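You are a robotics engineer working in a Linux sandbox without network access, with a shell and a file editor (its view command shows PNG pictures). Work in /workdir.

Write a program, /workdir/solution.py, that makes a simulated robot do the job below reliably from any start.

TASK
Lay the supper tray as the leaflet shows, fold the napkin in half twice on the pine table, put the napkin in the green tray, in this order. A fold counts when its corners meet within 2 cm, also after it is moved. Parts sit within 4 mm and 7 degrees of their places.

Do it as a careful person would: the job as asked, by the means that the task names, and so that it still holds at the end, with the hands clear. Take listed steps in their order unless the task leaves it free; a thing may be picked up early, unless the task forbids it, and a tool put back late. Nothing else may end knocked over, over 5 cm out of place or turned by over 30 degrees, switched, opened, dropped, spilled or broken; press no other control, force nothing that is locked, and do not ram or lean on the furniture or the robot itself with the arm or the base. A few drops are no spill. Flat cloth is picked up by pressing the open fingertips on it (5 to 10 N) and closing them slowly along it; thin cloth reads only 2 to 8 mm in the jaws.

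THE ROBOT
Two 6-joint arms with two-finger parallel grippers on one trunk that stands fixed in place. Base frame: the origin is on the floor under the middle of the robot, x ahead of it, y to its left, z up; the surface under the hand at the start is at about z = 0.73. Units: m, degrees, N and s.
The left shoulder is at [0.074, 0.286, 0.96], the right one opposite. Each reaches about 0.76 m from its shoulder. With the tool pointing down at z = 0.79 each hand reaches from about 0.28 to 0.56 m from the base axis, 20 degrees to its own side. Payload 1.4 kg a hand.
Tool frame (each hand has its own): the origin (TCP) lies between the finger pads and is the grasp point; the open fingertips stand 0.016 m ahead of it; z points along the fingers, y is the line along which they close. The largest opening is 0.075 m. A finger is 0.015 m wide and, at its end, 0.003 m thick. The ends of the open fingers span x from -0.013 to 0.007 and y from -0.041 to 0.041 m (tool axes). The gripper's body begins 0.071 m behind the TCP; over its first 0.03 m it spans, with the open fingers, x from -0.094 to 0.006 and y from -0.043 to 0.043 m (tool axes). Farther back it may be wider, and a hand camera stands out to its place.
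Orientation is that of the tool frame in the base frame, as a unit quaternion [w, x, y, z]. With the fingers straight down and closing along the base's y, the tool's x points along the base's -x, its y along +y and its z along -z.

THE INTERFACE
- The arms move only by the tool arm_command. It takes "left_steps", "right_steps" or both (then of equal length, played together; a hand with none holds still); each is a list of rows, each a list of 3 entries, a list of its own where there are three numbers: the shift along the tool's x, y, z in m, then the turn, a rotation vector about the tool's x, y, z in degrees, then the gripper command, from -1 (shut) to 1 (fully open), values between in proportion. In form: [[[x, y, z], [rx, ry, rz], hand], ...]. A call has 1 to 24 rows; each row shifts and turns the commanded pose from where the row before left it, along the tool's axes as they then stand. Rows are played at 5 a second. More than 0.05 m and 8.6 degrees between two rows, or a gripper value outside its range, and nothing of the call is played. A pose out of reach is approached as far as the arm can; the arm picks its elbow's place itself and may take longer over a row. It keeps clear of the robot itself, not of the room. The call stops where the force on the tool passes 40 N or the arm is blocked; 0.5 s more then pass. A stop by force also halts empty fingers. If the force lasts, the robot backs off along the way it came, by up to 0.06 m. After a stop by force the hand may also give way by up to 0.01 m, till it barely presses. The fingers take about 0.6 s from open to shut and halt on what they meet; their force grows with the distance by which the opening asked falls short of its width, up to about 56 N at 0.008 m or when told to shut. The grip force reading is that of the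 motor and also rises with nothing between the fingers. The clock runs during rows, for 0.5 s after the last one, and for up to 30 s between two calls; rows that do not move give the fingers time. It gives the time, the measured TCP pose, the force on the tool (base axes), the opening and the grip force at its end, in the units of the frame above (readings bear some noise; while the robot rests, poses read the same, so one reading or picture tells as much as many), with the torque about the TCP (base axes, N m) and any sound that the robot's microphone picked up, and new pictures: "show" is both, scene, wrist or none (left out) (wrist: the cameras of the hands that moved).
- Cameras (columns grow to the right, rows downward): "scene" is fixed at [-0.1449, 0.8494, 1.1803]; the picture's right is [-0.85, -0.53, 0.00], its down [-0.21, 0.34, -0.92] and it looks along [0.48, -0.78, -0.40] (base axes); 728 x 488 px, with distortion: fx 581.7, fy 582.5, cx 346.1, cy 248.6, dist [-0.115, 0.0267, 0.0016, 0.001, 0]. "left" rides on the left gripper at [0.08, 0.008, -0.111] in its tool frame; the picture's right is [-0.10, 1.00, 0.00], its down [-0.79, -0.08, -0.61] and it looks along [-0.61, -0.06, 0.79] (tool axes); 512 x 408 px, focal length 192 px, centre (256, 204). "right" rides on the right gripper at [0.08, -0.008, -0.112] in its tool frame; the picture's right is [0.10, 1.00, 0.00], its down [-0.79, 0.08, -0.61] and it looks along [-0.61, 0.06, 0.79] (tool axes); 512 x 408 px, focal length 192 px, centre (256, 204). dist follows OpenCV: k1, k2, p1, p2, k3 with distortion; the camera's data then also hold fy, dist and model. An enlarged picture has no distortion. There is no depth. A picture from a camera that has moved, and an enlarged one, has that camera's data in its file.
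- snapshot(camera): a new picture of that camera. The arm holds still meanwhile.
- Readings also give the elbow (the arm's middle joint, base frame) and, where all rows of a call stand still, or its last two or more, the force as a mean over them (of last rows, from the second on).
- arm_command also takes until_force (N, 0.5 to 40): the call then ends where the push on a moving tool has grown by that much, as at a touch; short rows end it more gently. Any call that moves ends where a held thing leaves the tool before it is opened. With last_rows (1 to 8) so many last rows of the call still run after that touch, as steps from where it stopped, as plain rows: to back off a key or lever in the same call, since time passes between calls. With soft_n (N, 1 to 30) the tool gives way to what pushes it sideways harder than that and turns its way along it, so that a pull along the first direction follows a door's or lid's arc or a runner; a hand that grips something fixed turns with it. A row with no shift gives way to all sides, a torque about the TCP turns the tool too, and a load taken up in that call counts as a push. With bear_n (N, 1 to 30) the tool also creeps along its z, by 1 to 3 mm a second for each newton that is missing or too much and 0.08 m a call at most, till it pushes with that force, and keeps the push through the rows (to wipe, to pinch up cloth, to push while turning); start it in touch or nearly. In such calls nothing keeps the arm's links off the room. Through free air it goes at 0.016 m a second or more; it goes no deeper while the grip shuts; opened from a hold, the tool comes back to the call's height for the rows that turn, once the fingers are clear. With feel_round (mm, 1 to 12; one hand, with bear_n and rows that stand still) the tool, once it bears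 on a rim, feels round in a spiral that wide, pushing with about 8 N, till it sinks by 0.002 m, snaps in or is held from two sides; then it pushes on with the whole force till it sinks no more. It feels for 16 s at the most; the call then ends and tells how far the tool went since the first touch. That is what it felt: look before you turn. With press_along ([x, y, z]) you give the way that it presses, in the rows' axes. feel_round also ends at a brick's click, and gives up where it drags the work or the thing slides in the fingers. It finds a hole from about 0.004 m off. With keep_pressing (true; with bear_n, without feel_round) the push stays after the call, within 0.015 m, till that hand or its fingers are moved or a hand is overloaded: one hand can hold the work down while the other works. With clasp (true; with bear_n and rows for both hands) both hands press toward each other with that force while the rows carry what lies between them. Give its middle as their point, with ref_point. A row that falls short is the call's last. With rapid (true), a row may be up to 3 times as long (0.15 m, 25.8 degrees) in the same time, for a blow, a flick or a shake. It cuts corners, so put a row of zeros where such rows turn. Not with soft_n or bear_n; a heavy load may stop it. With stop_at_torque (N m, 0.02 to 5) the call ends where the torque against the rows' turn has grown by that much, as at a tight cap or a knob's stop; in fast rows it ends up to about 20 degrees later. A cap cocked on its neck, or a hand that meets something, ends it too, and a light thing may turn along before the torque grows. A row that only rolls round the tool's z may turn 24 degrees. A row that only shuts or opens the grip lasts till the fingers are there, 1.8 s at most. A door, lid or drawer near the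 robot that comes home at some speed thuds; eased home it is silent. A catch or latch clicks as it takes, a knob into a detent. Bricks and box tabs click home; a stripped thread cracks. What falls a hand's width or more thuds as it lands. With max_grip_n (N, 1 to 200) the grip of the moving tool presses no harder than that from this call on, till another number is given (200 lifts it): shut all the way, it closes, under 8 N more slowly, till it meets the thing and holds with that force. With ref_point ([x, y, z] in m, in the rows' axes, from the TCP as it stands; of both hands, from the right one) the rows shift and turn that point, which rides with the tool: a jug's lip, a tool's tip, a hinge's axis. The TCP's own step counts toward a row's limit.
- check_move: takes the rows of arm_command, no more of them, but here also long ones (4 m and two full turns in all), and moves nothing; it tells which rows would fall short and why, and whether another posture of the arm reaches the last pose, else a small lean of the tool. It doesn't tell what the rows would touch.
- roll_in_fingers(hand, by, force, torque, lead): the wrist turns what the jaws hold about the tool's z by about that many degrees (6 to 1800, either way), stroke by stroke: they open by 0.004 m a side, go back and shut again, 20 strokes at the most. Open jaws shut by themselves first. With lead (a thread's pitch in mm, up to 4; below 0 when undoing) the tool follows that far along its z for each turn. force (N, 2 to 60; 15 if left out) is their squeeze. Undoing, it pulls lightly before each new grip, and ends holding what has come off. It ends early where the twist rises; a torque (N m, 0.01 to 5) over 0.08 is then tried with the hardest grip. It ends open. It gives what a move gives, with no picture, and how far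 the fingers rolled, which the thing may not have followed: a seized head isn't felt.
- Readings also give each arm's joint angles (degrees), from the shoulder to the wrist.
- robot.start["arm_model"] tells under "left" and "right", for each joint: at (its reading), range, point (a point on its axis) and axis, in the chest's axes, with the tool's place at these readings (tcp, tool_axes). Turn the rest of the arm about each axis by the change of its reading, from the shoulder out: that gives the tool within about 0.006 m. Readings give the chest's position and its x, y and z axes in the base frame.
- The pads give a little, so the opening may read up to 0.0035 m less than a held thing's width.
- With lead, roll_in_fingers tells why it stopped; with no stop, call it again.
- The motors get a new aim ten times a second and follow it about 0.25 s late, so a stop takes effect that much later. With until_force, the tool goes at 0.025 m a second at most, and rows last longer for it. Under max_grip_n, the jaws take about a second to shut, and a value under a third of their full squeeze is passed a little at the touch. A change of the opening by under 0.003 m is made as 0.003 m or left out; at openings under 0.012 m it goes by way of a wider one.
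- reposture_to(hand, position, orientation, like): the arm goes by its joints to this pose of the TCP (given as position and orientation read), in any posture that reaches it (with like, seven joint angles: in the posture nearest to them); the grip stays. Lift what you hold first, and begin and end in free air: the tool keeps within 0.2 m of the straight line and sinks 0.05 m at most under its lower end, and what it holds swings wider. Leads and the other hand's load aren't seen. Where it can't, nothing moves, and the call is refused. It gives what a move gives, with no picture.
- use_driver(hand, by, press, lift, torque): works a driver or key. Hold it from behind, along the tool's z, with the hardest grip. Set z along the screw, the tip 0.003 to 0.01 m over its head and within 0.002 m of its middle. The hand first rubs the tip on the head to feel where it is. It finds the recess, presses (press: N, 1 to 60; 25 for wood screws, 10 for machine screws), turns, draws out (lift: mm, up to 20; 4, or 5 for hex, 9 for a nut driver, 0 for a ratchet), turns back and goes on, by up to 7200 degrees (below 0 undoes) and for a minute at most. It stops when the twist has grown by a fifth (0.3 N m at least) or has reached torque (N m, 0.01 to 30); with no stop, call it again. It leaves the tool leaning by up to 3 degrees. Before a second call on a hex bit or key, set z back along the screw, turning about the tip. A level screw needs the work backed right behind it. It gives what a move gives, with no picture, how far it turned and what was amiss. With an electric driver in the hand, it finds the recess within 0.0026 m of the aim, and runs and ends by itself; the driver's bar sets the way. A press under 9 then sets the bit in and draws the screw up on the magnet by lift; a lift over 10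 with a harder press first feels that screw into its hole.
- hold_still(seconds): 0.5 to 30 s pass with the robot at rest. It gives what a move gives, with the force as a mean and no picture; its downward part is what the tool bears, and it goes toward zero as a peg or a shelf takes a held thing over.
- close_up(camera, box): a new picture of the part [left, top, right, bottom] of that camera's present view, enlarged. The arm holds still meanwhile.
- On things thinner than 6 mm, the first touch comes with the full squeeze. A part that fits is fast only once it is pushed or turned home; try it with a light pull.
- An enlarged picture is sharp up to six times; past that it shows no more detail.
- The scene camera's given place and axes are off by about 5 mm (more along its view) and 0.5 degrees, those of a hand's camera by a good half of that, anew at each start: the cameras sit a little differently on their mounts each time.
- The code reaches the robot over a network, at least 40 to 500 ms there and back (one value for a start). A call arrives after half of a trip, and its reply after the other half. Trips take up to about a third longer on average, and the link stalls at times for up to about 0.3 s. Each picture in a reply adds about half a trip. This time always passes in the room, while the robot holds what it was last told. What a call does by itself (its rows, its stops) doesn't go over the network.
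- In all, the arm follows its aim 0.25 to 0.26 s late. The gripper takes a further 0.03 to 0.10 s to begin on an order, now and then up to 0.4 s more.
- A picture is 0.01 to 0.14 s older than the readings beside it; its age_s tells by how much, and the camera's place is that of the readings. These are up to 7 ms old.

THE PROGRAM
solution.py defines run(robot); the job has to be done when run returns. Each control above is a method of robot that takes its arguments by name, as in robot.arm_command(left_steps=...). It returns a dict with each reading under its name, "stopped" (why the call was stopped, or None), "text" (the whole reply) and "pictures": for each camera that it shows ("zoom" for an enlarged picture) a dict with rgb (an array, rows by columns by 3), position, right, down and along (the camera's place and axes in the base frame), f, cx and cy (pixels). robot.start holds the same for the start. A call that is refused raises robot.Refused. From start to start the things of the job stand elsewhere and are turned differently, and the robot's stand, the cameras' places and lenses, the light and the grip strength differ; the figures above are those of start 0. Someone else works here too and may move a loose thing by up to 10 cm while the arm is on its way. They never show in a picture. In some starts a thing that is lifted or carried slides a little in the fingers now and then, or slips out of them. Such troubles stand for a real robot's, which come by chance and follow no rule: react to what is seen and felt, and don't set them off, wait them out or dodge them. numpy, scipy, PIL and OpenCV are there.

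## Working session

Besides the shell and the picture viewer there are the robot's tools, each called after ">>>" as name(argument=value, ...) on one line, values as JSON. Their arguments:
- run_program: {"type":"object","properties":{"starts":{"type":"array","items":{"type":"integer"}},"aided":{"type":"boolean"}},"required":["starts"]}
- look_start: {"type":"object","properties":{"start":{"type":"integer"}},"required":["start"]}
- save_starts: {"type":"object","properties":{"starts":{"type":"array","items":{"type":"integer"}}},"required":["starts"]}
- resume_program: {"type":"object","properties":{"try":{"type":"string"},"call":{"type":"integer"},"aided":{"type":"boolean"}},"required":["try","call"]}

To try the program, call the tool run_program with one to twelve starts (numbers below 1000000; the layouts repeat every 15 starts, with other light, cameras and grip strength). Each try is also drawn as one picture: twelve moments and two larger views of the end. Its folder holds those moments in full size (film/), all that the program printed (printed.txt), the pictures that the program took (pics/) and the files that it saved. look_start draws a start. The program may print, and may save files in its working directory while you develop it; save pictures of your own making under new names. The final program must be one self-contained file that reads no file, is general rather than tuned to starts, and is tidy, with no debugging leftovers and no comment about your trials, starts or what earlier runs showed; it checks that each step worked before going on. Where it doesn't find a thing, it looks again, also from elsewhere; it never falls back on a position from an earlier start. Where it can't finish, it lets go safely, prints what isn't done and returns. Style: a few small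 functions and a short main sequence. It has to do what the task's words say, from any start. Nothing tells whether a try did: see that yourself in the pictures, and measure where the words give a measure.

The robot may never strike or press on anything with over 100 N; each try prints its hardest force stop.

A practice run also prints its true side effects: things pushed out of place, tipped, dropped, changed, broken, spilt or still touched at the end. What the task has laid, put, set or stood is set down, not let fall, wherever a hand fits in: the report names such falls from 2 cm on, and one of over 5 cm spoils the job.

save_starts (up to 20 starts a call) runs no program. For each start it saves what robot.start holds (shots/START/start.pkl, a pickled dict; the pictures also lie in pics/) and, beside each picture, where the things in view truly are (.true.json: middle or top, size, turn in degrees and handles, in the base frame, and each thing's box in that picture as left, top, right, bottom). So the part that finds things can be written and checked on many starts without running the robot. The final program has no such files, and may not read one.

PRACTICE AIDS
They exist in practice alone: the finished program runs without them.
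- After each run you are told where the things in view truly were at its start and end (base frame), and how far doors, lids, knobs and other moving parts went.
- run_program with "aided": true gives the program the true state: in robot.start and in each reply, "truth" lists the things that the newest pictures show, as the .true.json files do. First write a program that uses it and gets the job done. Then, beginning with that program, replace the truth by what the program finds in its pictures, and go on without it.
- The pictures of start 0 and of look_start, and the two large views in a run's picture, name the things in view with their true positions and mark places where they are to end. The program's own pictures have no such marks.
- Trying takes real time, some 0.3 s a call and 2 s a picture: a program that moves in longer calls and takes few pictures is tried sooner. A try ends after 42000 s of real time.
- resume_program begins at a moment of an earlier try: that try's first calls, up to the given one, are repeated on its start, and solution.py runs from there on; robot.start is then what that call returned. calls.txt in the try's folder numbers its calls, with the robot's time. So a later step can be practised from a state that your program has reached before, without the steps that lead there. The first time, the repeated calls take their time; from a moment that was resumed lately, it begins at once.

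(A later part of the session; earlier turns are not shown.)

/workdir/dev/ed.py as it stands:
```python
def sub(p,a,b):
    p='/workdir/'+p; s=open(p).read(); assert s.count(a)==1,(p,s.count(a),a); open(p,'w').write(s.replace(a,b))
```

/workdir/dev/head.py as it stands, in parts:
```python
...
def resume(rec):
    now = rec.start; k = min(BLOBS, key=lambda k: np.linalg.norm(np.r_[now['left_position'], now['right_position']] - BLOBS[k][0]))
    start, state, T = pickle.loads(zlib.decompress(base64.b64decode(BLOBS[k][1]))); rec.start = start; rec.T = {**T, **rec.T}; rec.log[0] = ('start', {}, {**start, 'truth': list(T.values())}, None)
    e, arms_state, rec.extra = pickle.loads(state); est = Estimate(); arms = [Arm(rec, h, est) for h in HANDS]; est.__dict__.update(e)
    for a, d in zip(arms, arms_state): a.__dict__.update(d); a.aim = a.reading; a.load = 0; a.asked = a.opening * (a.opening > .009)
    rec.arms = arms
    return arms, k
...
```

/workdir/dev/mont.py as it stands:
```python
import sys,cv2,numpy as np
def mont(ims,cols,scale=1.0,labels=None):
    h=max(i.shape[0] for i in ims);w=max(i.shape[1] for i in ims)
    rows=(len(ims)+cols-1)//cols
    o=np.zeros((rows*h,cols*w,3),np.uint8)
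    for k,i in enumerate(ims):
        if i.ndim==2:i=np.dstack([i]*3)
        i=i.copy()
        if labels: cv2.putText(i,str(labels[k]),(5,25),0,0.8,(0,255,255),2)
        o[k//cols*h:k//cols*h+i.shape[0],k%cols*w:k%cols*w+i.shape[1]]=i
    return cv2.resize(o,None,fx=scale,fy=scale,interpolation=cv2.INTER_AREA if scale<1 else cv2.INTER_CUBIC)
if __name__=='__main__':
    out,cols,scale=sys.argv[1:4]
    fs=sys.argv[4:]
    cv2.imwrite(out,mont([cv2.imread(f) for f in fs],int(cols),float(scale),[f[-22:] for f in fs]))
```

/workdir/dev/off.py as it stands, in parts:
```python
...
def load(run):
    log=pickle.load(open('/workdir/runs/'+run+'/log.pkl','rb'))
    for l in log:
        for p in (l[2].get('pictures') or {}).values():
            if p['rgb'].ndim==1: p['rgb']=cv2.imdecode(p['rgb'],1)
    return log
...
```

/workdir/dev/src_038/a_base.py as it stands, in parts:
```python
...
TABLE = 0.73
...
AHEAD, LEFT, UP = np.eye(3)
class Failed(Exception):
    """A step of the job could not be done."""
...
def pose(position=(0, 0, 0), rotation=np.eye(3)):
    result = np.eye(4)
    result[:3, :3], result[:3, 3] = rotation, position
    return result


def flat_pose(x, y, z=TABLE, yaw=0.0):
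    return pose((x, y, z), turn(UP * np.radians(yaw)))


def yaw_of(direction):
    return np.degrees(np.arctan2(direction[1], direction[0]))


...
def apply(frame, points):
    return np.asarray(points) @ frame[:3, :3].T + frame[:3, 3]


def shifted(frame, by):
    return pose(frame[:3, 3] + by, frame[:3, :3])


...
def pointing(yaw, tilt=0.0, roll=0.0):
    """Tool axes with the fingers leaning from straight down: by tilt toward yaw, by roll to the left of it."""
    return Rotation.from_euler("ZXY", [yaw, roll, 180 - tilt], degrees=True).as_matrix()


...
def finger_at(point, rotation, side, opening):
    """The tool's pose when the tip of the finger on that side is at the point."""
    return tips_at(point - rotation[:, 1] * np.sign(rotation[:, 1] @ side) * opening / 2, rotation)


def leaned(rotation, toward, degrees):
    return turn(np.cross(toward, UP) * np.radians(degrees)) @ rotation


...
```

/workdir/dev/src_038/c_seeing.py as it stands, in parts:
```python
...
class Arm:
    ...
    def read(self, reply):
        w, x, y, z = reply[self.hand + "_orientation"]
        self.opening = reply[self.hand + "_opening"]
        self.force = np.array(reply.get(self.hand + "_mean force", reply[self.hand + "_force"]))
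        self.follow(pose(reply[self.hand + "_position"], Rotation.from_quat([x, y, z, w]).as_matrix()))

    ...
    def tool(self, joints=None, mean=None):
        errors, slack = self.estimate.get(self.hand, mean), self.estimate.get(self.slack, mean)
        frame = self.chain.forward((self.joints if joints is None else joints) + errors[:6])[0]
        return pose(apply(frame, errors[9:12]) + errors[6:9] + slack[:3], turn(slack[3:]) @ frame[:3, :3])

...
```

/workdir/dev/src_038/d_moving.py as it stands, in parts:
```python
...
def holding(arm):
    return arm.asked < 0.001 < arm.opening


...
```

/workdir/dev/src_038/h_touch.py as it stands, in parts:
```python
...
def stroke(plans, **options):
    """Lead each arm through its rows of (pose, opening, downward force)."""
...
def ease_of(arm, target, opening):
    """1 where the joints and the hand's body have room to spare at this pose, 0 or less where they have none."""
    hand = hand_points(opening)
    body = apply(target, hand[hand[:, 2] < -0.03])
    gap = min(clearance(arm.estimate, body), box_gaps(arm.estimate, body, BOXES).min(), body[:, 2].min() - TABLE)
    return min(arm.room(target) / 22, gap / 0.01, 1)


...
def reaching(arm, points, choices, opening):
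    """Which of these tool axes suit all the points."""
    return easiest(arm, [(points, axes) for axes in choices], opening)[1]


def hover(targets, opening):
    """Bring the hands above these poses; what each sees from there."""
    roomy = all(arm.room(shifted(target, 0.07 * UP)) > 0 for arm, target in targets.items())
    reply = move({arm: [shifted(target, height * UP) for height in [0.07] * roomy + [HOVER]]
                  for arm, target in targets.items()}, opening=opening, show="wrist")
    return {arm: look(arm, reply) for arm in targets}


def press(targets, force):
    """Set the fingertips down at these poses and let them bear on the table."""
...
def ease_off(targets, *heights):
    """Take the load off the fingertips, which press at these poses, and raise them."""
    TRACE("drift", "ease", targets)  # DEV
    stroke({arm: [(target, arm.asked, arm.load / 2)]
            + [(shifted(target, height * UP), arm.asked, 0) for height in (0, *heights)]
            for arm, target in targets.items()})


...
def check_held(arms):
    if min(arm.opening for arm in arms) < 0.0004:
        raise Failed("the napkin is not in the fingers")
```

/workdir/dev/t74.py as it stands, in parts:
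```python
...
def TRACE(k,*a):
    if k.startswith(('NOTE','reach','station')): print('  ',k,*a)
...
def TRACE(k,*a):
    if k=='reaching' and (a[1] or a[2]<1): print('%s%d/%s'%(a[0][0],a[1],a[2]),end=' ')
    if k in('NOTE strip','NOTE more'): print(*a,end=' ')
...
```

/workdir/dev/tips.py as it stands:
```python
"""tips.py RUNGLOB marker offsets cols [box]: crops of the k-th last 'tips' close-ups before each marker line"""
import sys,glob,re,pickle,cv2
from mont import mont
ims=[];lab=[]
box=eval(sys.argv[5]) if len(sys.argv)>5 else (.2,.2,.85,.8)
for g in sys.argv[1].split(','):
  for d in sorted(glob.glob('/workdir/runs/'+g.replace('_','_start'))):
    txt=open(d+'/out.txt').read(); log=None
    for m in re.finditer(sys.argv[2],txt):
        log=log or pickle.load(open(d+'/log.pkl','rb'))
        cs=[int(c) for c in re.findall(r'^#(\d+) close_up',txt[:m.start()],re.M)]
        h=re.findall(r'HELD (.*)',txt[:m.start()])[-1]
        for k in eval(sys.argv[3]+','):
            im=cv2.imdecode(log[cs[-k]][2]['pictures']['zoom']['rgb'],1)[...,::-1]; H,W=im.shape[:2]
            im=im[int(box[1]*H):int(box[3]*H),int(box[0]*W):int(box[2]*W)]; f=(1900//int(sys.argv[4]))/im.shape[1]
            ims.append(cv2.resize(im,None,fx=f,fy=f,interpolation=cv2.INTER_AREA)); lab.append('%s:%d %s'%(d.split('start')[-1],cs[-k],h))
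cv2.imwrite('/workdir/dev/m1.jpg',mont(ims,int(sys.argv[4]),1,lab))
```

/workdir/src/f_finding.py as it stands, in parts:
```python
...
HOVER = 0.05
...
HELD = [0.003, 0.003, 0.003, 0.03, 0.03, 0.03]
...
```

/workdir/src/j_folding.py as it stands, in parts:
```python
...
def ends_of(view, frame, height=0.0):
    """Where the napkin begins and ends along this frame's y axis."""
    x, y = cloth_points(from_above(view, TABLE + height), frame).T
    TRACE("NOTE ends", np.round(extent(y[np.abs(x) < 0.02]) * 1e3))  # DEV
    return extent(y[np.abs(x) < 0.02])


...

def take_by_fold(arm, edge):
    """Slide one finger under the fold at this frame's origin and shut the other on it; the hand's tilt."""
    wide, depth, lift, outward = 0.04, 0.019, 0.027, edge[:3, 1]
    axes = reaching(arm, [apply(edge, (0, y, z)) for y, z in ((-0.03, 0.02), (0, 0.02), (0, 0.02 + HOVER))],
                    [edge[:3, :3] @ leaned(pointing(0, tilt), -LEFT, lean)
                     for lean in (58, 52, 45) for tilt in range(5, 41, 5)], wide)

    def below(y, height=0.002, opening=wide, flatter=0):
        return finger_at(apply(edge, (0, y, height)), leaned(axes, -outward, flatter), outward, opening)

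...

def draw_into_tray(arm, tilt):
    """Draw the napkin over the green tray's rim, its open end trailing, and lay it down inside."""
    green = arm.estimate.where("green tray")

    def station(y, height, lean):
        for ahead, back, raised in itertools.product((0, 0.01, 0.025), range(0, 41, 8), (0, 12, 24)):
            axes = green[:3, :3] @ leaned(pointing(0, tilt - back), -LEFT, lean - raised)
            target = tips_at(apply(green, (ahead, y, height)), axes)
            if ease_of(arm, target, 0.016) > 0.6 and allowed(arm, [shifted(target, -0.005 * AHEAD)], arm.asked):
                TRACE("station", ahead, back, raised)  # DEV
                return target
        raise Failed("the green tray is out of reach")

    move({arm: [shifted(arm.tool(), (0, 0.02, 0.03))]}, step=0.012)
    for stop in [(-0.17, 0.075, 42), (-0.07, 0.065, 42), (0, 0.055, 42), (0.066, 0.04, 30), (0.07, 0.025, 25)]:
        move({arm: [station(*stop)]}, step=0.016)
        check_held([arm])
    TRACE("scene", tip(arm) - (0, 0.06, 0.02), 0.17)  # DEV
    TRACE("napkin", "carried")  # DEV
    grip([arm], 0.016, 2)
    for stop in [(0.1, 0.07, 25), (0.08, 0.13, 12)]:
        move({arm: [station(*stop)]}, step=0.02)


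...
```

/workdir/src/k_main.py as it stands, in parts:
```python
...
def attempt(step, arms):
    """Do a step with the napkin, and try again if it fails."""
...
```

```bash
cd /workdir/dev && cat > p10.py <<'E'
import re
p='/workdir/src/j_folding.py'; s=open(p).read()
a=s.index('def take_by_fold'); b=s.index('def draw_into_tray')
s=s[:a]+'''def below(edge, axes, y, height=0.002, opening=0.04):
    """The tool's pose when its lower finger is this far outside the fold at this frame's origin."""
    return finger_at(apply(edge, (0, y, height)), axes, edge[:3, 1], opening)


def set_beside_fold(arm, edge, leans):
    """Set the lower finger on the table just outside the fold; the fold's frame and the hand's axes."""
    axes = reaching(arm, [apply(edge, (0, y, z)) for y, z in ((-0.03, 0.02), (0, 0.02), (0, 0.02 + HOVER))],
                    [edge[:3, :3] @ leaned(pointing(0, tilt), -LEFT, lean)
                     for lean in leans for tilt in range(5, 41, 5)], 0.04)
    fold = ends_of(hover({arm: below(edge, axes, 0.012)}, 0.04)[arm], edge, 0.008)[1]
    if abs(fold) > 0.03:
        raise Failed("the fold is not where it was seen")
    edge = edge @ pose(fold * LEFT)
    press({arm: below(edge, axes, 0.01)}, 2.5)
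    return shifted(edge, (arm.tool() - below(edge, axes, 0))[2, 3] * UP), axes


def take_by_fold(arm, edge):
    """Slide one finger under the fold at this frame's origin and shut the other on it; the hand's tilt."""
    edge, axes = set_beside_fold(arm, edge, (58, 52, 45))
    wide, depth, lift = arm.asked, 0.019, 0.027
    stroke({arm: [(below(edge, axes, y), wide, 0.3) for y in np.linspace(0.01, -depth - 0.003, 6)]})
    TRACE("drift", "under", {arm: below(edge, axes, -depth)})  # DEV
    TRACE("tips", arm)  # DEV
    # The better the jaws are in line with the cloth, the less they roll its outer layer round the fold.
    flatter = next((other for other in (leaned(axes, -edge[:3, 1], more) for more in (8, 4))
                    if ease_of(arm, below(edge, other, -0.008, lift, 0), 0) > 0.7), axes)
    stroke({arm: [(below(edge, axes, -depth, 0.008), wide, 0)]
            + [(below(edge, flatter, -depth, lift - 0.3 * opening, opening), opening, 0)
               for opening in np.linspace(wide, 0, 7)]})
    TRACE("drift", "shut", {arm: below(edge, flatter, -depth, lift, 0)})  # DEV
    TRACE("tips", arm)  # DEV
    if not holding(arm):    # the fold lies too flat to get under, so it is pinched from above
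        TRACE("NOTE from above")  # DEV
        edge, axes = set_beside_fold(arm, flat_pose(*edge[:2, 3], TABLE, yaw_of(edge[:3, 0])), range(15, 46, 5))
        TRACE("tips", arm)  # DEV
        stroke({arm: [(below(edge, axes, y, opening=opening), opening, 4)
                      for y, opening in np.linspace((0.01, wide), (-0.013, 0), 10)[1:]]})
        ease_off({arm: below(edge, axes, -0.013, opening=0)}, 0.01)
        TRACE("tips", arm)  # DEV
    TRACE("HELD", round(arm.opening * 1e3, 1))  # DEV
    TRACE("napkin", "held")  # DEV
    check_held([arm])
    return np.degrees(np.arcsin(edge[:3, 0] @ axes[:, 2]))


'''+s[b:]
open(p,'w').write(s)
E
python3 p10.py; grep -h "HELD" ../runs/03[68]_start*/out.txt | grep -v '\[' | sort | uniq -c | tr '\n' ' '; sed -n '806,818p' ../runs/038_start196/out.txt | cut -c1-150; python3 - <<'E'
import re
s=open('/workdir/dev/t74.py').read(); print(s[:1500])
E
```

```text
      6    HELD 0.0       1    HELD 1.6       2    HELD 1.9       7    HELD 2.0       2    HELD 2.1       1    HELD 2.2       3    HELD 2.3       3    HELD 2.4    HELD 0.0
  napkin held [[0.557, -0.293, 0.731], [0.566, -0.297, 0.733], [0.564, -0.289, 0.734], [0.552, -0.286, 0.731]] 0.746 0.28
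#353 t=505.4   l5 [ 0.479 -0.144  0.825] F[-0.4, 0.1, -0.8] o=19.9 g=0
Trying again: the napkin is not in the fingers
#354 t=508.9 {'show': 'wrist'}  l14 [0.275 0.161 1.023] F[0.9, 0.1, 0.1] o=75.0 g=0 r14 [ 0.269 -0.144  1.028] F[-1.1, -0.8, -0.7] o=74.8 g=0
   fit r tray 51 49 49 0.12 arm [ 0.2 -0.1  0.3] [-0.1 -0.1  0. ] at [ 0.2834 -0.2864  0.73  ] [ 0.   0.  -0.2]
   fit r green tray 45 45 45 0.11 arm [-0.1 -0.5  0.5] [ 0.1 -0.  -0.1] at [0.2961 0.2966 0.7299] [  0.    0.  -12.4]
   fit l green tray 48 48 48 0.0 arm [ 0.1 -0.   0.1] [-0. -0.  0.] at [0.2961 0.2966 0.7299] [  0.    0.  -12.4]
   fit l tray 62 62 62 0.11 arm [-0.1  0.   0.3] [-0.  0.  0.] at [ 0.2834 -0.2864  0.73  ] [ 0.   0.  -0.2]
   corners [[563, -130], [394, -145], [411, -324], [568, -303]] [1, 1, 1, 1]
  napkin seen [[0.557, -0.293, 0.731], [0.566, -0.297, 0.733], [0.564, -0.289, 0.734], [0.552, -0.286, 0.731]] 0.746 0.28
  napkin FOLD2 [[0.557, -0.293, 0.731], [0.566, -0.297, 0.733], [0.564, -0.289, 0.734], [0.552, -0.286, 0.731]] 0.746 0.28
   reaching right 0 1
# dry run of put_away from logged states with a fake robot that follows commands
exec(open("off.py").read())
VERB[0]=False; V={"tamps":(.04,-.04,0)}
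import re
class Fake:
    class Refused(Exception): pass
    def __init__(s,arms,start): s.arms=arms; s.start=start; s.n=0
    def check_move(s,**k): return {'text':'ok'}
    def arm_command(s,**k):
        r={'stopped':None,'pictures':{}}
        for a in s.arms:
            for row_ in k.get(a.hand+'_steps',[]):
                m=3 if k.get('rapid') else 1
                assert np.linalg.norm(row_[0])<.05*m and np.linalg.norm(row_[1])<8.6*m,row_
            q=Rotation.from_matrix(a.aim[:3,:3]).as_quat()
            r.update({a.hand+'_position':a.aim[:3,3],a.hand+'_orientation':np.r_[q[3],q[:3]],a.hand+'_opening':max(a.asked,.002),a.hand+'_force':[0,0,0]})
        return r
def TRACE(k,*a):
    if k.startswith(('NOTE','reach','station')): print('  ',k,*a)
look=lambda arm,reply=None:None
from_above=lambda *a:None
overview=lambda arms:None
cloth_points=lambda m,f:np.c_[np.zeros(50),np.linspace(-.1,0,50)]

from_above=lambda *a:{'cloth':np.zeros(GRID.shape[:2],bool),'wood':np.zeros(GRID.shape[:2],bool)}
ends_of=lambda *a:(0,0)

def TRACE(k,*a):
    if k=='reaching' and (a[1] or a[2]<1): print('%s%d/%s'%(a[0][0],a[1],a[2]),end=' ')
    if k in('NOTE strip','NOTE more'): print(*a,end=' ')
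seen=set(); bearing=lambda arm,t,f,q=0:arm.reading_for(t)
for d in sorted(glob.glob('/workdir/runs/036_start*'),key=lambda d:(int(d[-3:])%15,-int(d[
```

```bash
cd /workdir/dev && cat > p11.py <<'E'
from ed import sub
sub('src/j_folding.py','''    flatter = next((other for other in (leaned(axes, -edge[:3, 1], more) for more in (8, 4))
                    if ease_of(arm, below(edge, other, -0.008, lift, 0), 0) > 0.7), axes)
    stroke({arm: [(below(edge, axes, -depth, 0.008), wide, 0)]
            + [(below(edge, flatter, -depth, lift - 0.3 * opening, opening), opening, 0)
               for opening in np.linspace(wide, 0, 7)]})
    TRACE("drift", "shut", {arm: below(edge, flatter, -depth, lift, 0)})  # DEV
''','''    flatter = functools.partial(leaned, axes, -edge[:3, 1])
    more = next((more for more in (8, 4) if ease_of(arm, below(edge, flatter(more), -0.008, lift, 0), 0) > 0.7), 0)
    stroke({arm: [(below(edge, flatter(more / 2), -depth, 0.008), wide, 0)]
            + [(below(edge, flatter(more), -depth, lift - 0.3 * opening, opening), opening, 0)
               for opening in np.linspace(wide, 0, 7)]})
    TRACE("drift", "shut", {arm: below(edge, flatter(more), -depth, lift, 0)})  # DEV
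''')
E
python3 p11.py; sed -n '28,60p' t74.py; cat > e25.py <<'E'

def main(r):
    arms, k = resume(r)
    attempt(put_away, arms)
E
cd ..
python3 dev/build.py e25.py 038_196:353; sed -n '350,356p' runs/038_start196/calls.txt | cut -c1-100
```

```text
def TRACE(k,*a):
    if k=='reaching' and (a[1] or a[2]<1): print('%s%d/%s'%(a[0][0],a[1],a[2]),end=' ')
    if k in('NOTE strip','NOTE more'): print(*a,end=' ')
seen=set(); bearing=lambda arm,t,f,q=0:arm.reading_for(t)
for d in sorted(glob.glob('/workdir/runs/036_start*'),key=lambda d:(int(d[-3:])%15,-int(d[-3:]))):
    txt=open(d+'/out.txt').read(); key='napkin pinched'; L=int(d[-3:])%15
    if key not in txt or L in seen: continue
    seen.add(L)
    log=pickle.load(open(d+'/log.pkl','rb')); c=int(re.findall(r'^#(\d+)',txt[:txt.index(key)],re.M)[-1])
    arms=list(at_call(log,c).values()); f=Fake(arms,log[0][2])
    for a in arms: a.robot=f; a.aim=a.reading
    T=A(truth_at(log,c)['napkin']['own_corners']); print('\nL%d'%L,end=' ')
    F=flat_pose(*T.mean(0)[:2],TABLE,yaw_of(tip(arms[0])-tip(arms[1]))-90)
    spread_napkin=lambda a:F; pinch_fold_line=lambda a,fr:{m:F[:3,:3].T@m.tool()[:3,:3] for m in a}
    try:
        S=place_for_strip(arms[1])@pose((-.011,0,0)); fold_across(arms); print('|',end=' ')
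        find_folded=lambda *a:S; fold_along(arms); print('|',end=' ')
        find_folded=lambda *a:S@pose((0,-.073,0)); put_away(arms)
    except Failed as e: print('FAILED',e,end='')
1892 lines
350 501.1 s close_up
351 503.5 s arm_command
352 503.6 s close_up
353 505.4 s arm_command
354 508.9 s arm_command
355 512.9 s arm_command
356 514.2 s arm_command
```

>>> resume_program(try="038_start196", call=353, aided=true)

```text
start 196: the program ran to its end; ended at 569 s after 46 calls; force stops 0; side effects: none; picture: runs/039_start196/film.png
truly, at the start (base frame, m): rice bowl middle [0.477, -0.196, 0.757], turned 130.0 degrees; relish dish middle [0.606, -0.365, 0.743], turned -120.0 degrees; tea cup middle [0.466, -0.363, 0.759], turned 29.0 degrees; long chopstick middle [0.221, 0.05, 0.747], turned 74.0 degrees; long chopstick middle [0.257, 0.04, 0.747], turned 74.0 degrees; napkin middle [0.42, 0.042, 0.734], its own corners [[0.575, -0.134, 0.731], [0.593, 0.187, 0.731], [0.283, 0.211, 0.759], [0.253, -0.107, 0.731]], 100% lying open; pine table top [0.548, -0.01, 0.73], turned 90.0 degrees; basket top [0.294, 0.297, 0.735], turned -102.0 degrees; supper tray middle [0.283, -0.285, 0.742], turned -90.0 degrees; chopstick stand middle [0.239, 0.045, 0.736], turned -106.0 degrees; green tray middle [0.294, 0.297, 0.745], turned -102.0 degrees
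truly, at the end (base frame, m): rice bowl middle [0.306, -0.207, 0.762], turned 131.0 degrees; relish dish middle [0.314, -0.302, 0.748], turned -165.0 degrees; tea cup middle [0.312, -0.379, 0.764], turned 29.0 degrees; long chopstick middle [0.221, -0.285, 0.753], turned 90.0 degrees; long chopstick middle [0.232, -0.284, 0.753], turned 90.0 degrees; napkin middle [0.302, 0.291, 0.738], its own corners [[0.372, 0.203, 0.736], [0.376, 0.207, 0.737], [0.374, 0.215, 0.738], [0.367, 0.211, 0.736]], 26% lying open; pine table top [0.548, -0.01, 0.73], turned 90.0 degrees; basket top [0.294, 0.297, 0.735], turned -102.0 degrees; chopstick stand middle [0.239, 0.045, 0.736], turned -106.0 degrees; green tray middle [0.294, 0.297, 0.745], turned -102.0 degrees; supper tray middle [0.283, -0.285, 0.742], turned -90.0 degrees
```

```bash
cd /workdir && grep -E "NOTE|HELD|drift|Trying|napkin (FOLD2|creased|held|carried|TRAY)|reaching left" runs/039_start196/out.txt | cut -c1-150; cd dev; python3 tips.py '039_196' 'napkin held' 4,3,2,1 4
```

```text
  napkin FOLD2 [[0.557, -0.293, 0.731], [0.566, -0.297, 0.733], [0.564, -0.289, 0.734], [0.552, -0.286, 0.731]] 0.746 0.28
   NOTE ends [-160.   -2.]
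   drift press [ 0.8  1.6 -1.1][-0.2 -0.3 -0. ]
   drift ease [ 0.8  1.6 -1.1][-0.2 -0.3 -0. ]
   drift press [-0.5 -0.2 -1.1][ 0.2 -0.3  0.1]
   drift ease [-0.5 -0.2 -1.1][ 0.2 -0.3  0.1]
   drift press [-2.3  0.  -1.5][0.1 0.4 0. ]
   drift ease [-2.3  0.  -1.5][0.1 0.4 0. ]
  napkin creased [[0.557, -0.29, 0.731], [0.566, -0.294, 0.733], [0.564, -0.286, 0.735], [0.552, -0.283, 0.731]] 0.747 0.28
   reaching left 0 1
   NOTE ends [-156.   12.]
   drift press [-5.6  0.4 -3.9][ 0.8  1.  -0.1]
   drift under [-0.7 -1.4  1.4][ 0.   0.1 -0.2]
   drift shut [-5.6 -1.6 -6.5][ 0.4  0.7 -0.4]
   HELD 1.7
  napkin held [[0.558, -0.296, 0.731], [0.567, -0.299, 0.733], [0.565, -0.291, 0.734], [0.552, -0.289, 0.731]] 0.754 0.28
  napkin carried [[0.372, 0.203, 0.736], [0.376, 0.207, 0.737], [0.374, 0.216, 0.738], [0.367, 0.212, 0.736]] 0.764 0.25
   NOTE inside 1.0 7049
  napkin TRAY [[0.372, 0.203, 0.736], [0.376, 0.207, 0.737], [0.374, 0.215, 0.738], [0.367, 0.211, 0.736]] 0.753 0.26
```

```bash
cd /workdir && cat > dev/e25.py <<'E'

_stroke, _holding = stroke, holding
def stroke(plans, **k):
    # forced miss: the slide-under and lifting strokes stay outside the fold
    rows = next(iter(plans.values()))
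    if rows[0][2] == 0.3 or (len(rows) == 8 and rows[-1][1] == 0 and rows[-1][2] == 0):
        plans = {a: [(shifted(t, (0, 0.035, 0)), o, f) for t, o, f in p] for a, p in plans.items()}
    return _stroke(plans, **k)
def main(r):
    arms, k = resume(r)
    attempt(put_away, arms)
E
python3 dev/build.py e25.py 038_196:353
```

```text
1899 lines
```

>>> resume_program(try="038_start196", call=353, aided=true)

```text
start 196: the program ran to its end; ended at 586 s after 72 calls; force stops 0; side effects: none; picture: runs/040_start196/film.png
truly, at the start (base frame, m): rice bowl middle [0.477, -0.196, 0.757], turned 130.0 degrees; relish dish middle [0.606, -0.365, 0.743], turned -120.0 degrees; tea cup middle [0.466, -0.363, 0.759], turned 29.0 degrees; long chopstick middle [0.221, 0.05, 0.747], turned 74.0 degrees; long chopstick middle [0.257, 0.04, 0.747], turned 74.0 degrees; napkin middle [0.42, 0.042, 0.734], its own corners [[0.575, -0.134, 0.731], [0.593, 0.187, 0.731], [0.283, 0.211, 0.759], [0.253, -0.107, 0.731]], 100% lying open; pine table top [0.548, -0.01, 0.73], turned 90.0 degrees; basket top [0.294, 0.297, 0.735], turned -102.0 degrees; supper tray middle [0.283, -0.285, 0.742], turned -90.0 degrees; chopstick stand middle [0.239, 0.045, 0.736], turned -106.0 degrees; green tray middle [0.294, 0.297, 0.745], turned -102.0 degrees
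truly, at the end (base frame, m): rice bowl middle [0.306, -0.207, 0.762], turned 131.0 degrees; relish dish middle [0.314, -0.302, 0.748], turned -165.0 degrees; tea cup middle [0.312, -0.379, 0.764], turned 29.0 degrees; long chopstick middle [0.221, -0.285, 0.753], turned 90.0 degrees; long chopstick middle [0.232, -0.284, 0.753], turned 90.0 degrees; napkin middle [0.285, 0.288, 0.739], its own corners [[0.339, 0.194, 0.736], [0.344, 0.185, 0.737], [0.358, 0.215, 0.739], [0.338, 0.203, 0.736]], 29% lying open; pine table top [0.548, -0.01, 0.73], turned 90.0 degrees; basket top [0.294, 0.297, 0.735], turned -102.0 degrees; chopstick stand middle [0.239, 0.045, 0.736], turned -106.0 degrees; green tray middle [0.294, 0.297, 0.745], turned -102.0 degrees; supper tray middle [0.283, -0.285, 0.742], turned -90.0 degrees
```

```bash
cd /workdir && grep -E "NOTE|HELD|Trying|Error|napkin (creased|held|carried|TRAY)|reaching left" runs/040_start196/out.txt | cut -c1-150; cd dev; python3 tips.py '040_196' 'napkin held' 4,3,2,1 4
```

```text
   NOTE ends [-160.   -2.]
  napkin creased [[0.557, -0.291, 0.731], [0.566, -0.295, 0.733], [0.564, -0.288, 0.734], [0.551, -0.284, 0.731]] 0.746 0.28
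   reaching left 0 1
   NOTE ends [-157.   12.]
   NOTE from above
   reaching left 5 0.78
   NOTE ends [-183.  -12.]
   HELD 1.7
  napkin held [[0.556, -0.298, 0.731], [0.565, -0.303, 0.733], [0.565, -0.284, 0.734], [0.551, -0.291, 0.731]] 0.755 0.28
  napkin carried [[0.339, 0.194, 0.736], [0.344, 0.185, 0.737], [0.357, 0.217, 0.738], [0.338, 0.203, 0.736]] 0.768 0.28
   NOTE inside 1.0 7209
  napkin TRAY [[0.339, 0.194, 0.736], [0.344, 0.185, 0.737], [0.358, 0.215, 0.739], [0.338, 0.203, 0.736]] 0.764 0.29
```

View /workdir/dev/m1.jpg

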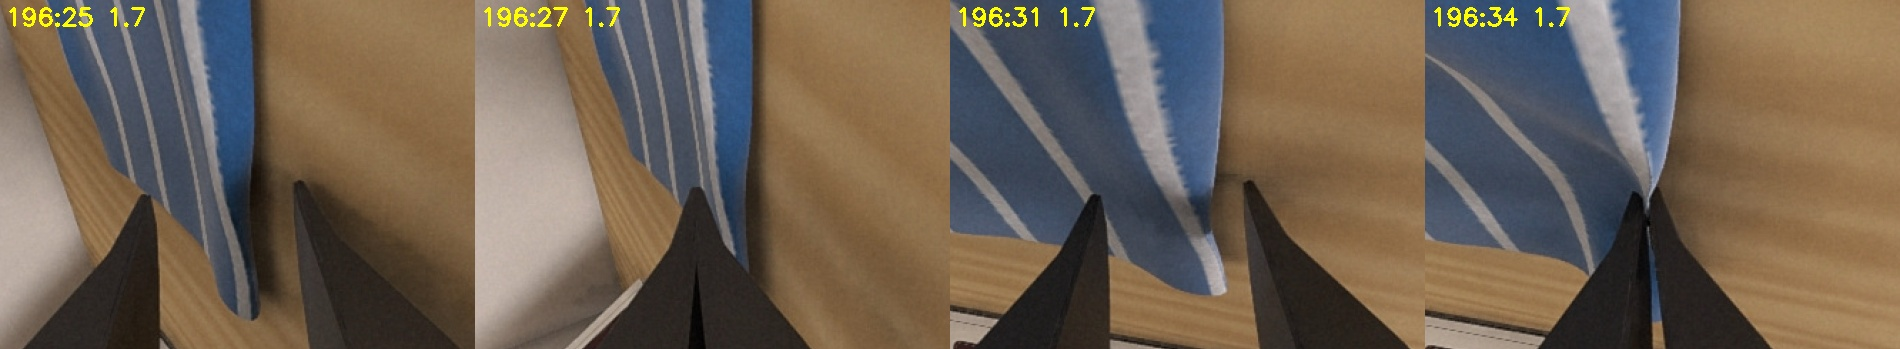

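```bash
cd /workdir && python3 - <<'E'
import glob,re,ast,numpy as np
for d in sorted(glob.glob('runs/03[689]_start*')):
    t=open(d+'/out.txt').read()
    for m in re.finditer(r'napkin creased (\[\[.*?\]\]) (\S+).*?reaching left (\d+).*?NOTE ends \[ *\S+ +(\S+)\].*?drift press (\[.*?\]).*?drift under (\[.*?\]).*?HELD (\S+)\n  napkin held (\[\[.*?\]\])',t,re.S):
        a,b=np.array(ast.literal_eval(m[1])),np.array(ast.literal_eval(m[8]))
        print(d[-3:],'top',m[2],'choice',m[3],'fold',m[4],'press',m[5],'under',m[6],'HELD',m[7],'dy',((b-a)[:,1]*1e3).round().astype(int))
E
```

```text
180 top 0.755 choice 2 fold 14. press [-2.9 -1.4 -0.1] under [3.2 0.1 1.1] HELD 2.3 dy [1 1 1 1]
181 top 0.749 choice 0 fold 15. press [-0.7  0.5 -3.9] under [3.9 1.3 1.8] HELD 2.0 dy [-3  0  0 -4]
182 top 0.759 choice 1 fold 16. press [ 0.6  1.9 -2.4] under [3.5 0.6 1.1] HELD 2.0 dy [-7  0 -1 -7]
184 top 0.75 choice 3 fold 20. press [-0.4  2.5 -0.6] under [3.7 2.6 0.7] HELD 1.9 dy [-6 -3 -3 -6]
185 top 0.755 choice 5 fold 19. press [-3.7 -0.6 -3.6] under [4.2 1.6 0.9] HELD 2.2 dy [2 3 3 2]
186 top 0.755 choice 3 fold 13. press [-2.6 -0.  -2.9] under [1.8 0.2 0.4] HELD 2.0 dy [ 0  0 21 -1]
187 top 0.75 choice 4 fold 12. press [0.3 0.  0.3] under [5.  1.4 1.8] HELD 2.4 dy [-1 -1 -1  0]
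189 top 0.754 choice 4 fold 16. press [-1.8 -0.4 -0.3] under [ 1.  -2.3  2.7] HELD 2.4 dy [1 1 2 0]
190 top 0.762 choice 2 fold 16. press [-2.3  0.4 -3.5] under [ 2.8 -1.3  1.5] HELD 1.6 dy [-6 -6 -1 -6]
191 top 0.754 choice 0 fold 18. press [-1.   1.3 -1.5] under [1.4 0.4 0.8] HELD 2.4 dy [1 0 1 0]
196 top 0.747 choice 0 fold 16. press [-2.5  0.6 -3.7] under [ 2.3 -0.8  0.8] HELD 0.0 dy [-4 -4 -4 -4]
196 top 0.746 choice 0 fold 13. press [-1.1  0.5 -3.6] under [ 2.5 -1.6  3.1] HELD 0.0 dy [-4 -4 -4 -4]
196 top 0.746 choice 0 fold 12. press [-2.5  0.3 -3.6] under [ 2.2 -0.6  1.1] HELD 0.0 dy [-4 -4 -4 -4]
196 top 0.746 choice 0 fold 11. press [-4.8 -1.4 -2.6] under [-0.8 -2.3  1. ] HELD 0.0 dy [-7 -7 -6 -7]
196 top 0.746 choice 0 fold 11. press [ 0.   1.3 -3.5] under [4.3 1.2 1.5] HELD 0.0 dy [-5 -5 -4 -5]
196 top 0.746 choice 0 fold 14. press [-2.3  1.2 -4.2] under [ 2.7 -1.4  2.1] HELD 0.0 dy [-5 -4 -4 -4]
197 top 0.75 choice 1 fold 15. press [-1.8  0.3 -2.7] under [4.4 0.8 1.4] HELD 2.3 dy [0 0 4 0]
198 top 0.755 choice 0 fold 19. press [-3.8 -1.2 -1.1] under [-1.  -2.1  1.2] HELD 2.0 dy [ 0  0 -1  0]
200 top 0.758 choice 5 fold 13. press [-3.5 -0.5 -4.1] under [ 1.5 -1.1  1.3] HELD 2.3 dy [0 1 1 0]
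201 top 0.755 choice 3 fold 18. press [-1.9 -1.  -2. ] under [ 1.8 -1.9  1.3] HELD 2.1 dy [0 0 0 0]
203 top 0.759 choice 0 fold 21. press [-2.  -0.  -2.5] under [ 1.3 -1.3  1.6] HELD 2.0 dy [ 0  0  1 -1]
205 top 0.752 choice 2 fold 18. press [-2.2 -0.8 -2.9] under [ 1.8 -1.   0.9] HELD 1.9 dy [-4 -4 -4 -4]
207 top 0.754 choice 0 fold 19. press [-2.4  1.3 -1.5] under [2.1 0.6 1.3] HELD 2.0 dy [0 1 1 1]
208 top 0.752 choice 0 fold 17. press [-0.5  2.1 -2.6] under [ 3.3 -0.3  1.6] HELD 2.0 dy [ 0  0  0 -1]
209 top 0.756 choice 0 fold 12. press [-0.9  2.  -1. ] under [1.8 0.4 0.8] HELD 2.1 dy [0 0 0 0]
196 top 0.747 choice 0 fold 12. press [-5.6  0.4 -3.9] under [-0.7 -1.4  1.4] HELD 1.7 dy [-6 -5 -5 -6]
```

```bash
cd /workdir/dev && cat tips.py | head -30; grep -nE "close_up.*left" ../runs/038_start196/out.txt | tail -8 | cut -c1-40; grep -nE "close_up.*left" ../runs/039_start196/out.txt | cut -c1-40;  grep -nE "close_up.*left" ../runs/038_start205/out.txt | tail -2 | cut -c1-40; grep -nE "close_up.*left" ../runs/038_start209/out.txt | tail -2 | cut -c1-40
```

```text
"""tips.py RUNGLOB marker offsets cols [box]: crops of the k-th last 'tips' close-ups before each marker line"""
import sys,glob,re,pickle,cv2
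from mont import mont
ims=[];lab=[]
box=eval(sys.argv[5]) if len(sys.argv)>5 else (.2,.2,.85,.8)
for g in sys.argv[1].split(','):
  for d in sorted(glob.glob('/workdir/runs/'+g.replace('_','_start'))):
    txt=open(d+'/out.txt').read(); log=None
    for m in re.finditer(sys.argv[2],txt):
        log=log or pickle.load(open(d+'/log.pkl','rb'))
        cs=[int(c) for c in re.findall(r'^#(\d+) close_up',txt[:m.start()],re.M)]
        h=re.findall(r'HELD (.*)',txt[:m.start()])[-1]
        for k in eval(sys.argv[3]+','):
            im=cv2.imdecode(log[cs[-k]][2]['pictures']['zoom']['rgb'],1)[...,::-1]; H,W=im.shape[:2]
            im=im[int(box[1]*H):int(box[3]*H),int(box[0]*W):int(box[2]*W)]; f=(1900//int(sys.argv[4]))/im.shape[1]
            ims.append(cv2.resize(im,None,fx=f,fy=f,interpolation=cv2.INTER_AREA)); lab.append('%s:%d %s'%(d.split('start')[-1],cs[-k],h))
cv2.imwrite('/workdir/dev/m1.jpg',mont(ims,int(sys.argv[4]),1,lab))
802:#350 close_up {'camera': 'left', 'bo
805:#352 close_up {'camera': 'left', 'bo
864:#378 close_up {'camera': 'left', 'bo
867:#380 close_up {'camera': 'left', 'bo
926:#406 close_up {'camera': 'left', 'bo
929:#408 close_up {'camera': 'left', 'bo
988:#434 close_up {'camera': 'left', 'bo
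991:#436 close_up {'camera': 'left', 'bo
54:#25 close_up {'camera': 'left', 'box'
57:#27 close_up {'camera': 'left', 'box'
918:#398 close_up {'camera': 'left', 'bo
921:#400 close_up {'camera': 'left', 'bo
587:#264 close_up {'camera': 'left', 'bo
590:#266 close_up {'camera': 'left', 'bo
```

```bash
cd /workdir/dev && cat > t87.py <<'E'
from off import *
ims=[];lab=[]
for run,cs in (('038_start196',(350,)),('039_start196',(25,)),('038_start205',(398,)),('038_start209',(264,))):
    log=load(run)
    for c in cs:
        im=log[c][2]['pictures']['zoom']['rgb']; H,W=im.shape[:2]
        im=im[int(.25*H):int(.8*H),int(.3*W):int(.8*W)]; f=420/im.shape[1]; ims.append(cv2.resize(im,None,fx=f,fy=f,interpolation=cv2.INTER_AREA)[...,::-1]); lab.append(run[-3:]+':%d'%c)
cv2.imwrite('m1.jpg',mont(ims,4,1,lab))
E
python3 t87.py
```

```text
(no output)
```

View /workdir/dev/m1.jpg

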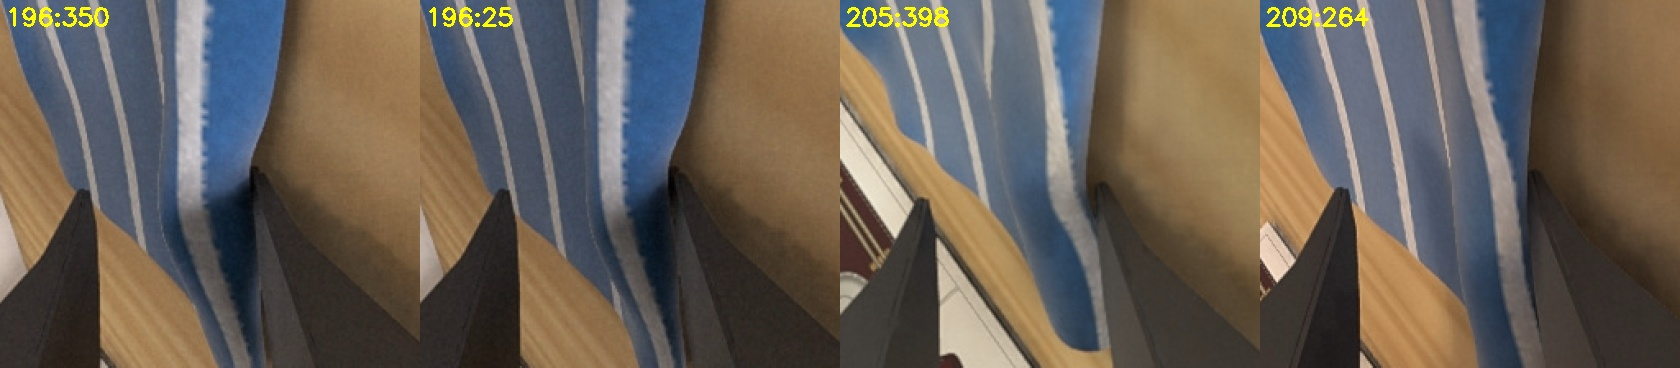

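```bash
cd /workdir/dev && cat > p12.py <<'E'
p='/workdir/src/j_folding.py'; s=open(p).read()
a=s.index('def below(edge'); b=s.index('def draw_into_tray')
s=s[:a]+'''def take_by_fold(arm, edge):
    """Slide one finger under the fold at this frame's origin and shut the other on it; the hand's tilt."""
    wide, lift, outward = 0.04, 0.027, edge[:3, 1]
    axes = reaching(arm, [apply(edge, (0, y, z)) for y, z in ((-0.03, 0.02), (0, 0.02), (0, 0.02 + HOVER))],
                    [edge[:3, :3] @ leaned(pointing(0, tilt), -LEFT, lean)
                     for lean in (58, 52, 45) for tilt in range(5, 41, 5)], wide)

    def below(y, height=0.002, opening=wide, flatter=0):
        return finger_at(apply(edge, (0, y, height)), leaned(axes, -outward, flatter), outward, opening)

    more = next((more for more in (8, 4) if ease_of(arm, below(-0.008, lift, 0, more), 0) > 0.7), 0)
    TRACE("NOTE more", more)  # DEV
    for depth in (0.019, 0.029, 0.036):    # a fold that has no overhang gets one when its foot is pushed in
        fold = ends_of(hover({arm: below(0.012)}, wide)[arm], edge, 0.008)[1]
        if abs(fold) > 0.03:
            raise Failed("the fold is not where it was seen")
        press({arm: below(fold + 0.01)}, 2.5)
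        felt = (arm.tool() - below(0))[2, 3]
        stroke({arm: [(below(fold + y, felt + 0.002), wide, 0.3) for y in np.linspace(0.01, -depth - 0.003, 6)]})
        TRACE("drift", "under", {arm: below(fold - depth, felt + 0.002)})  # DEV
        TRACE("tips", arm)  # DEV
        # The better the jaws are in line with the cloth, the less they roll its outer layer round the fold.
        rows = [(0.008, wide, more / 2)] + [(lift - 0.3 * width, width, more) for width in np.linspace(wide, 0, 7)]
        stroke({arm: [(below(fold - depth, felt + height, width, flatter), width, 0) for height, width, flatter in rows]})
        TRACE("tips", arm)  # DEV
        TRACE("HELD", round(arm.opening * 1e3, 1))  # DEV
        TRACE("napkin", "held")  # DEV
        if holding(arm):
            return np.degrees(np.arcsin(edge[:3, 0] @ axes[:, 2]))
    raise Failed("the fingers do not get hold of the fold")


'''+s[b:]
open(p,'w').write(s)
E
python3 p12.py; cd ..; cat > dev/e25.py <<'E'

_stroke, N = stroke, [0]
def stroke(plans, **k):
    # forced miss: the slide-under and lifting strokes stay outside the fold
    rows = next(iter(plans.values()))
    if N[0] < 2 and (rows[0][2] == 0.3 or (len(rows) == 8 and rows[-1][1] == 0 and rows[-1][2] == 0)):
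        N[0] += 1
        plans = {a: [(shifted(t, (0, 0.035, 0)), o, f) for t, o, f in p] for a, p in plans.items()}
    return _stroke(plans, **k)
def main(r):
    arms, k = resume(r)
    attempt(put_away, arms)
E
python3 dev/build.py e25.py 038_196:353
```

```text
1885 lines
```

>>> resume_program(try="038_start196", call=353, aided=true)

```text
start 196: the program ran to its end; ended at 589 s after 60 calls; force stops 0; side effects: none; picture: runs/041_start196/film.png
truly, at the start (base frame, m): rice bowl middle [0.477, -0.196, 0.757], turned 130.0 degrees; relish dish middle [0.606, -0.365, 0.743], turned -120.0 degrees; tea cup middle [0.466, -0.363, 0.759], turned 29.0 degrees; long chopstick middle [0.221, 0.05, 0.747], turned 74.0 degrees; long chopstick middle [0.257, 0.04, 0.747], turned 74.0 degrees; napkin middle [0.42, 0.042, 0.734], its own corners [[0.575, -0.134, 0.731], [0.593, 0.187, 0.731], [0.283, 0.211, 0.759], [0.253, -0.107, 0.731]], 100% lying open; pine table top [0.548, -0.01, 0.73], turned 90.0 degrees; basket top [0.294, 0.297, 0.735], turned -102.0 degrees; supper tray middle [0.283, -0.285, 0.742], turned -90.0 degrees; chopstick stand middle [0.239, 0.045, 0.736], turned -106.0 degrees; green tray middle [0.294, 0.297, 0.745], turned -102.0 degrees
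truly, at the end (base frame, m): rice bowl middle [0.306, -0.207, 0.762], turned 131.0 degrees; relish dish middle [0.314, -0.302, 0.748], turned -165.0 degrees; tea cup middle [0.312, -0.379, 0.764], turned 29.0 degrees; long chopstick middle [0.221, -0.285, 0.753], turned 90.0 degrees; long chopstick middle [0.232, -0.284, 0.753], turned 90.0 degrees; napkin middle [0.295, 0.289, 0.738], its own corners [[0.362, 0.2, 0.736], [0.367, 0.203, 0.737], [0.367, 0.213, 0.738], [0.357, 0.209, 0.736]], 27% lying open; pine table top [0.548, -0.01, 0.73], turned 90.0 degrees; basket top [0.294, 0.297, 0.735], turned -102.0 degrees; chopstick stand middle [0.239, 0.045, 0.736], turned -106.0 degrees; green tray middle [0.294, 0.297, 0.745], turned -102.0 degrees; supper tray middle [0.283, -0.285, 0.742], turned -90.0 degrees
```

```bash
cd /workdir && grep -E "NOTE|HELD|Trying|Error|napkin (creased|held|carried|TRAY)|reaching left" runs/041_start196/out.txt | cut -c1-150; cd dev; python3 tips.py '041_196' 'napkin carried' 3,2 4
```

```text
   NOTE ends [-160.   -2.]
  napkin creased [[0.557, -0.291, 0.731], [0.566, -0.295, 0.733], [0.564, -0.287, 0.735], [0.552, -0.284, 0.731]] 0.746 0.28
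   reaching left 0 1
   NOTE more 8
   NOTE ends [-157.   13.]
   HELD 0.0
  napkin held [[0.557, -0.291, 0.731], [0.566, -0.295, 0.733], [0.564, -0.287, 0.735], [0.552, -0.284, 0.731]] 0.746 0.28
   NOTE ends [-156.   13.]
   HELD 0.0
  napkin held [[0.557, -0.307, 0.731], [0.567, -0.311, 0.733], [0.565, -0.302, 0.735], [0.552, -0.299, 0.731]] 0.747 0.28
   NOTE ends [-170.   -5.]
   HELD 1.7
  napkin held [[0.557, -0.335, 0.731], [0.566, -0.339, 0.733], [0.564, -0.33, 0.734], [0.552, -0.327, 0.731]] 0.757 0.28
  napkin carried [[0.362, 0.2, 0.736], [0.367, 0.203, 0.737], [0.367, 0.213, 0.738], [0.357, 0.209, 0.736]] 0.761 0.26
   NOTE inside 1.0 6904
  napkin TRAY [[0.362, 0.2, 0.736], [0.367, 0.203, 0.737], [0.367, 0.213, 0.738], [0.357, 0.209, 0.736]] 0.754 0.27
```

```bash
cd /workdir
cp -r src dev/src_042; cd dev; sed -i "s/runs\/036_start/runs\/038_start/" t74.py; timeout 500 python3 t74.py 2>&1 | cut -c1-260; cd ..; python3 dev/build.py
```

```text
L1 [ 0.207 -0.128] 2 run 40 r0/0.76 r3/1 | | 8 
L2 [ 0.2   -0.134] 6 run 10 l2/0.99 l2/1 r5/1 | | r1/1 r1/1 r1/1 8 
L3 [ 0.208 -0.128] 2 run 40 l0/0.93 r3/1 | | 8 
L4 [ 0.197 -0.138] 11 run 14 l2/0.95 l2/1 r0/0.91 r0/0.86 r1/0.84 | | r1/1 r2/1 r2/1 r2/1 r1/1 r1/1 r1/1 l2/1 8 
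L5 [ 0.208 -0.138] 11 run 0 l0/0.82 l2/1 r2/0.96 l2/1 r0/0.93 r0/0.79 r0/0.67 r0/0.62 r0/0.59 | r2/1 | r1/0.93 r3/1 r3/1 r3/1 r1/0.93 r1/0.94 r1/0.94 l4/1 4 
L6 [ 0.2   -0.134] 6 run 40 r0/0.99 r3/0.99 | | r1/1 r1/1 r1/1 l1/1 8 
L8 [ 0.207 -0.128] 2 run 40 r3/1 | | 8 
L10 [ 0.186 -0.138] 12 run 14 r0/0.76 l5/1 r0/0.97 r7/1.0 | r1/1 | r1/1 r3/1 r3/1 r3/1 r1/1 r1/1 r1/1 l2/1 8 
L12 [ 0.205 -0.13 ] 1 run 40 r3/0.77 | | 8 
L13 [ 0.207 -0.128] 2 run 40 r3/1 | | 8 
L14 [ 0.195 -0.132] 6 run 40 l0/0.92 r3/0.8 | | r0/0.78 r0/0.79 r0/0.79 8 
1873 lines
```

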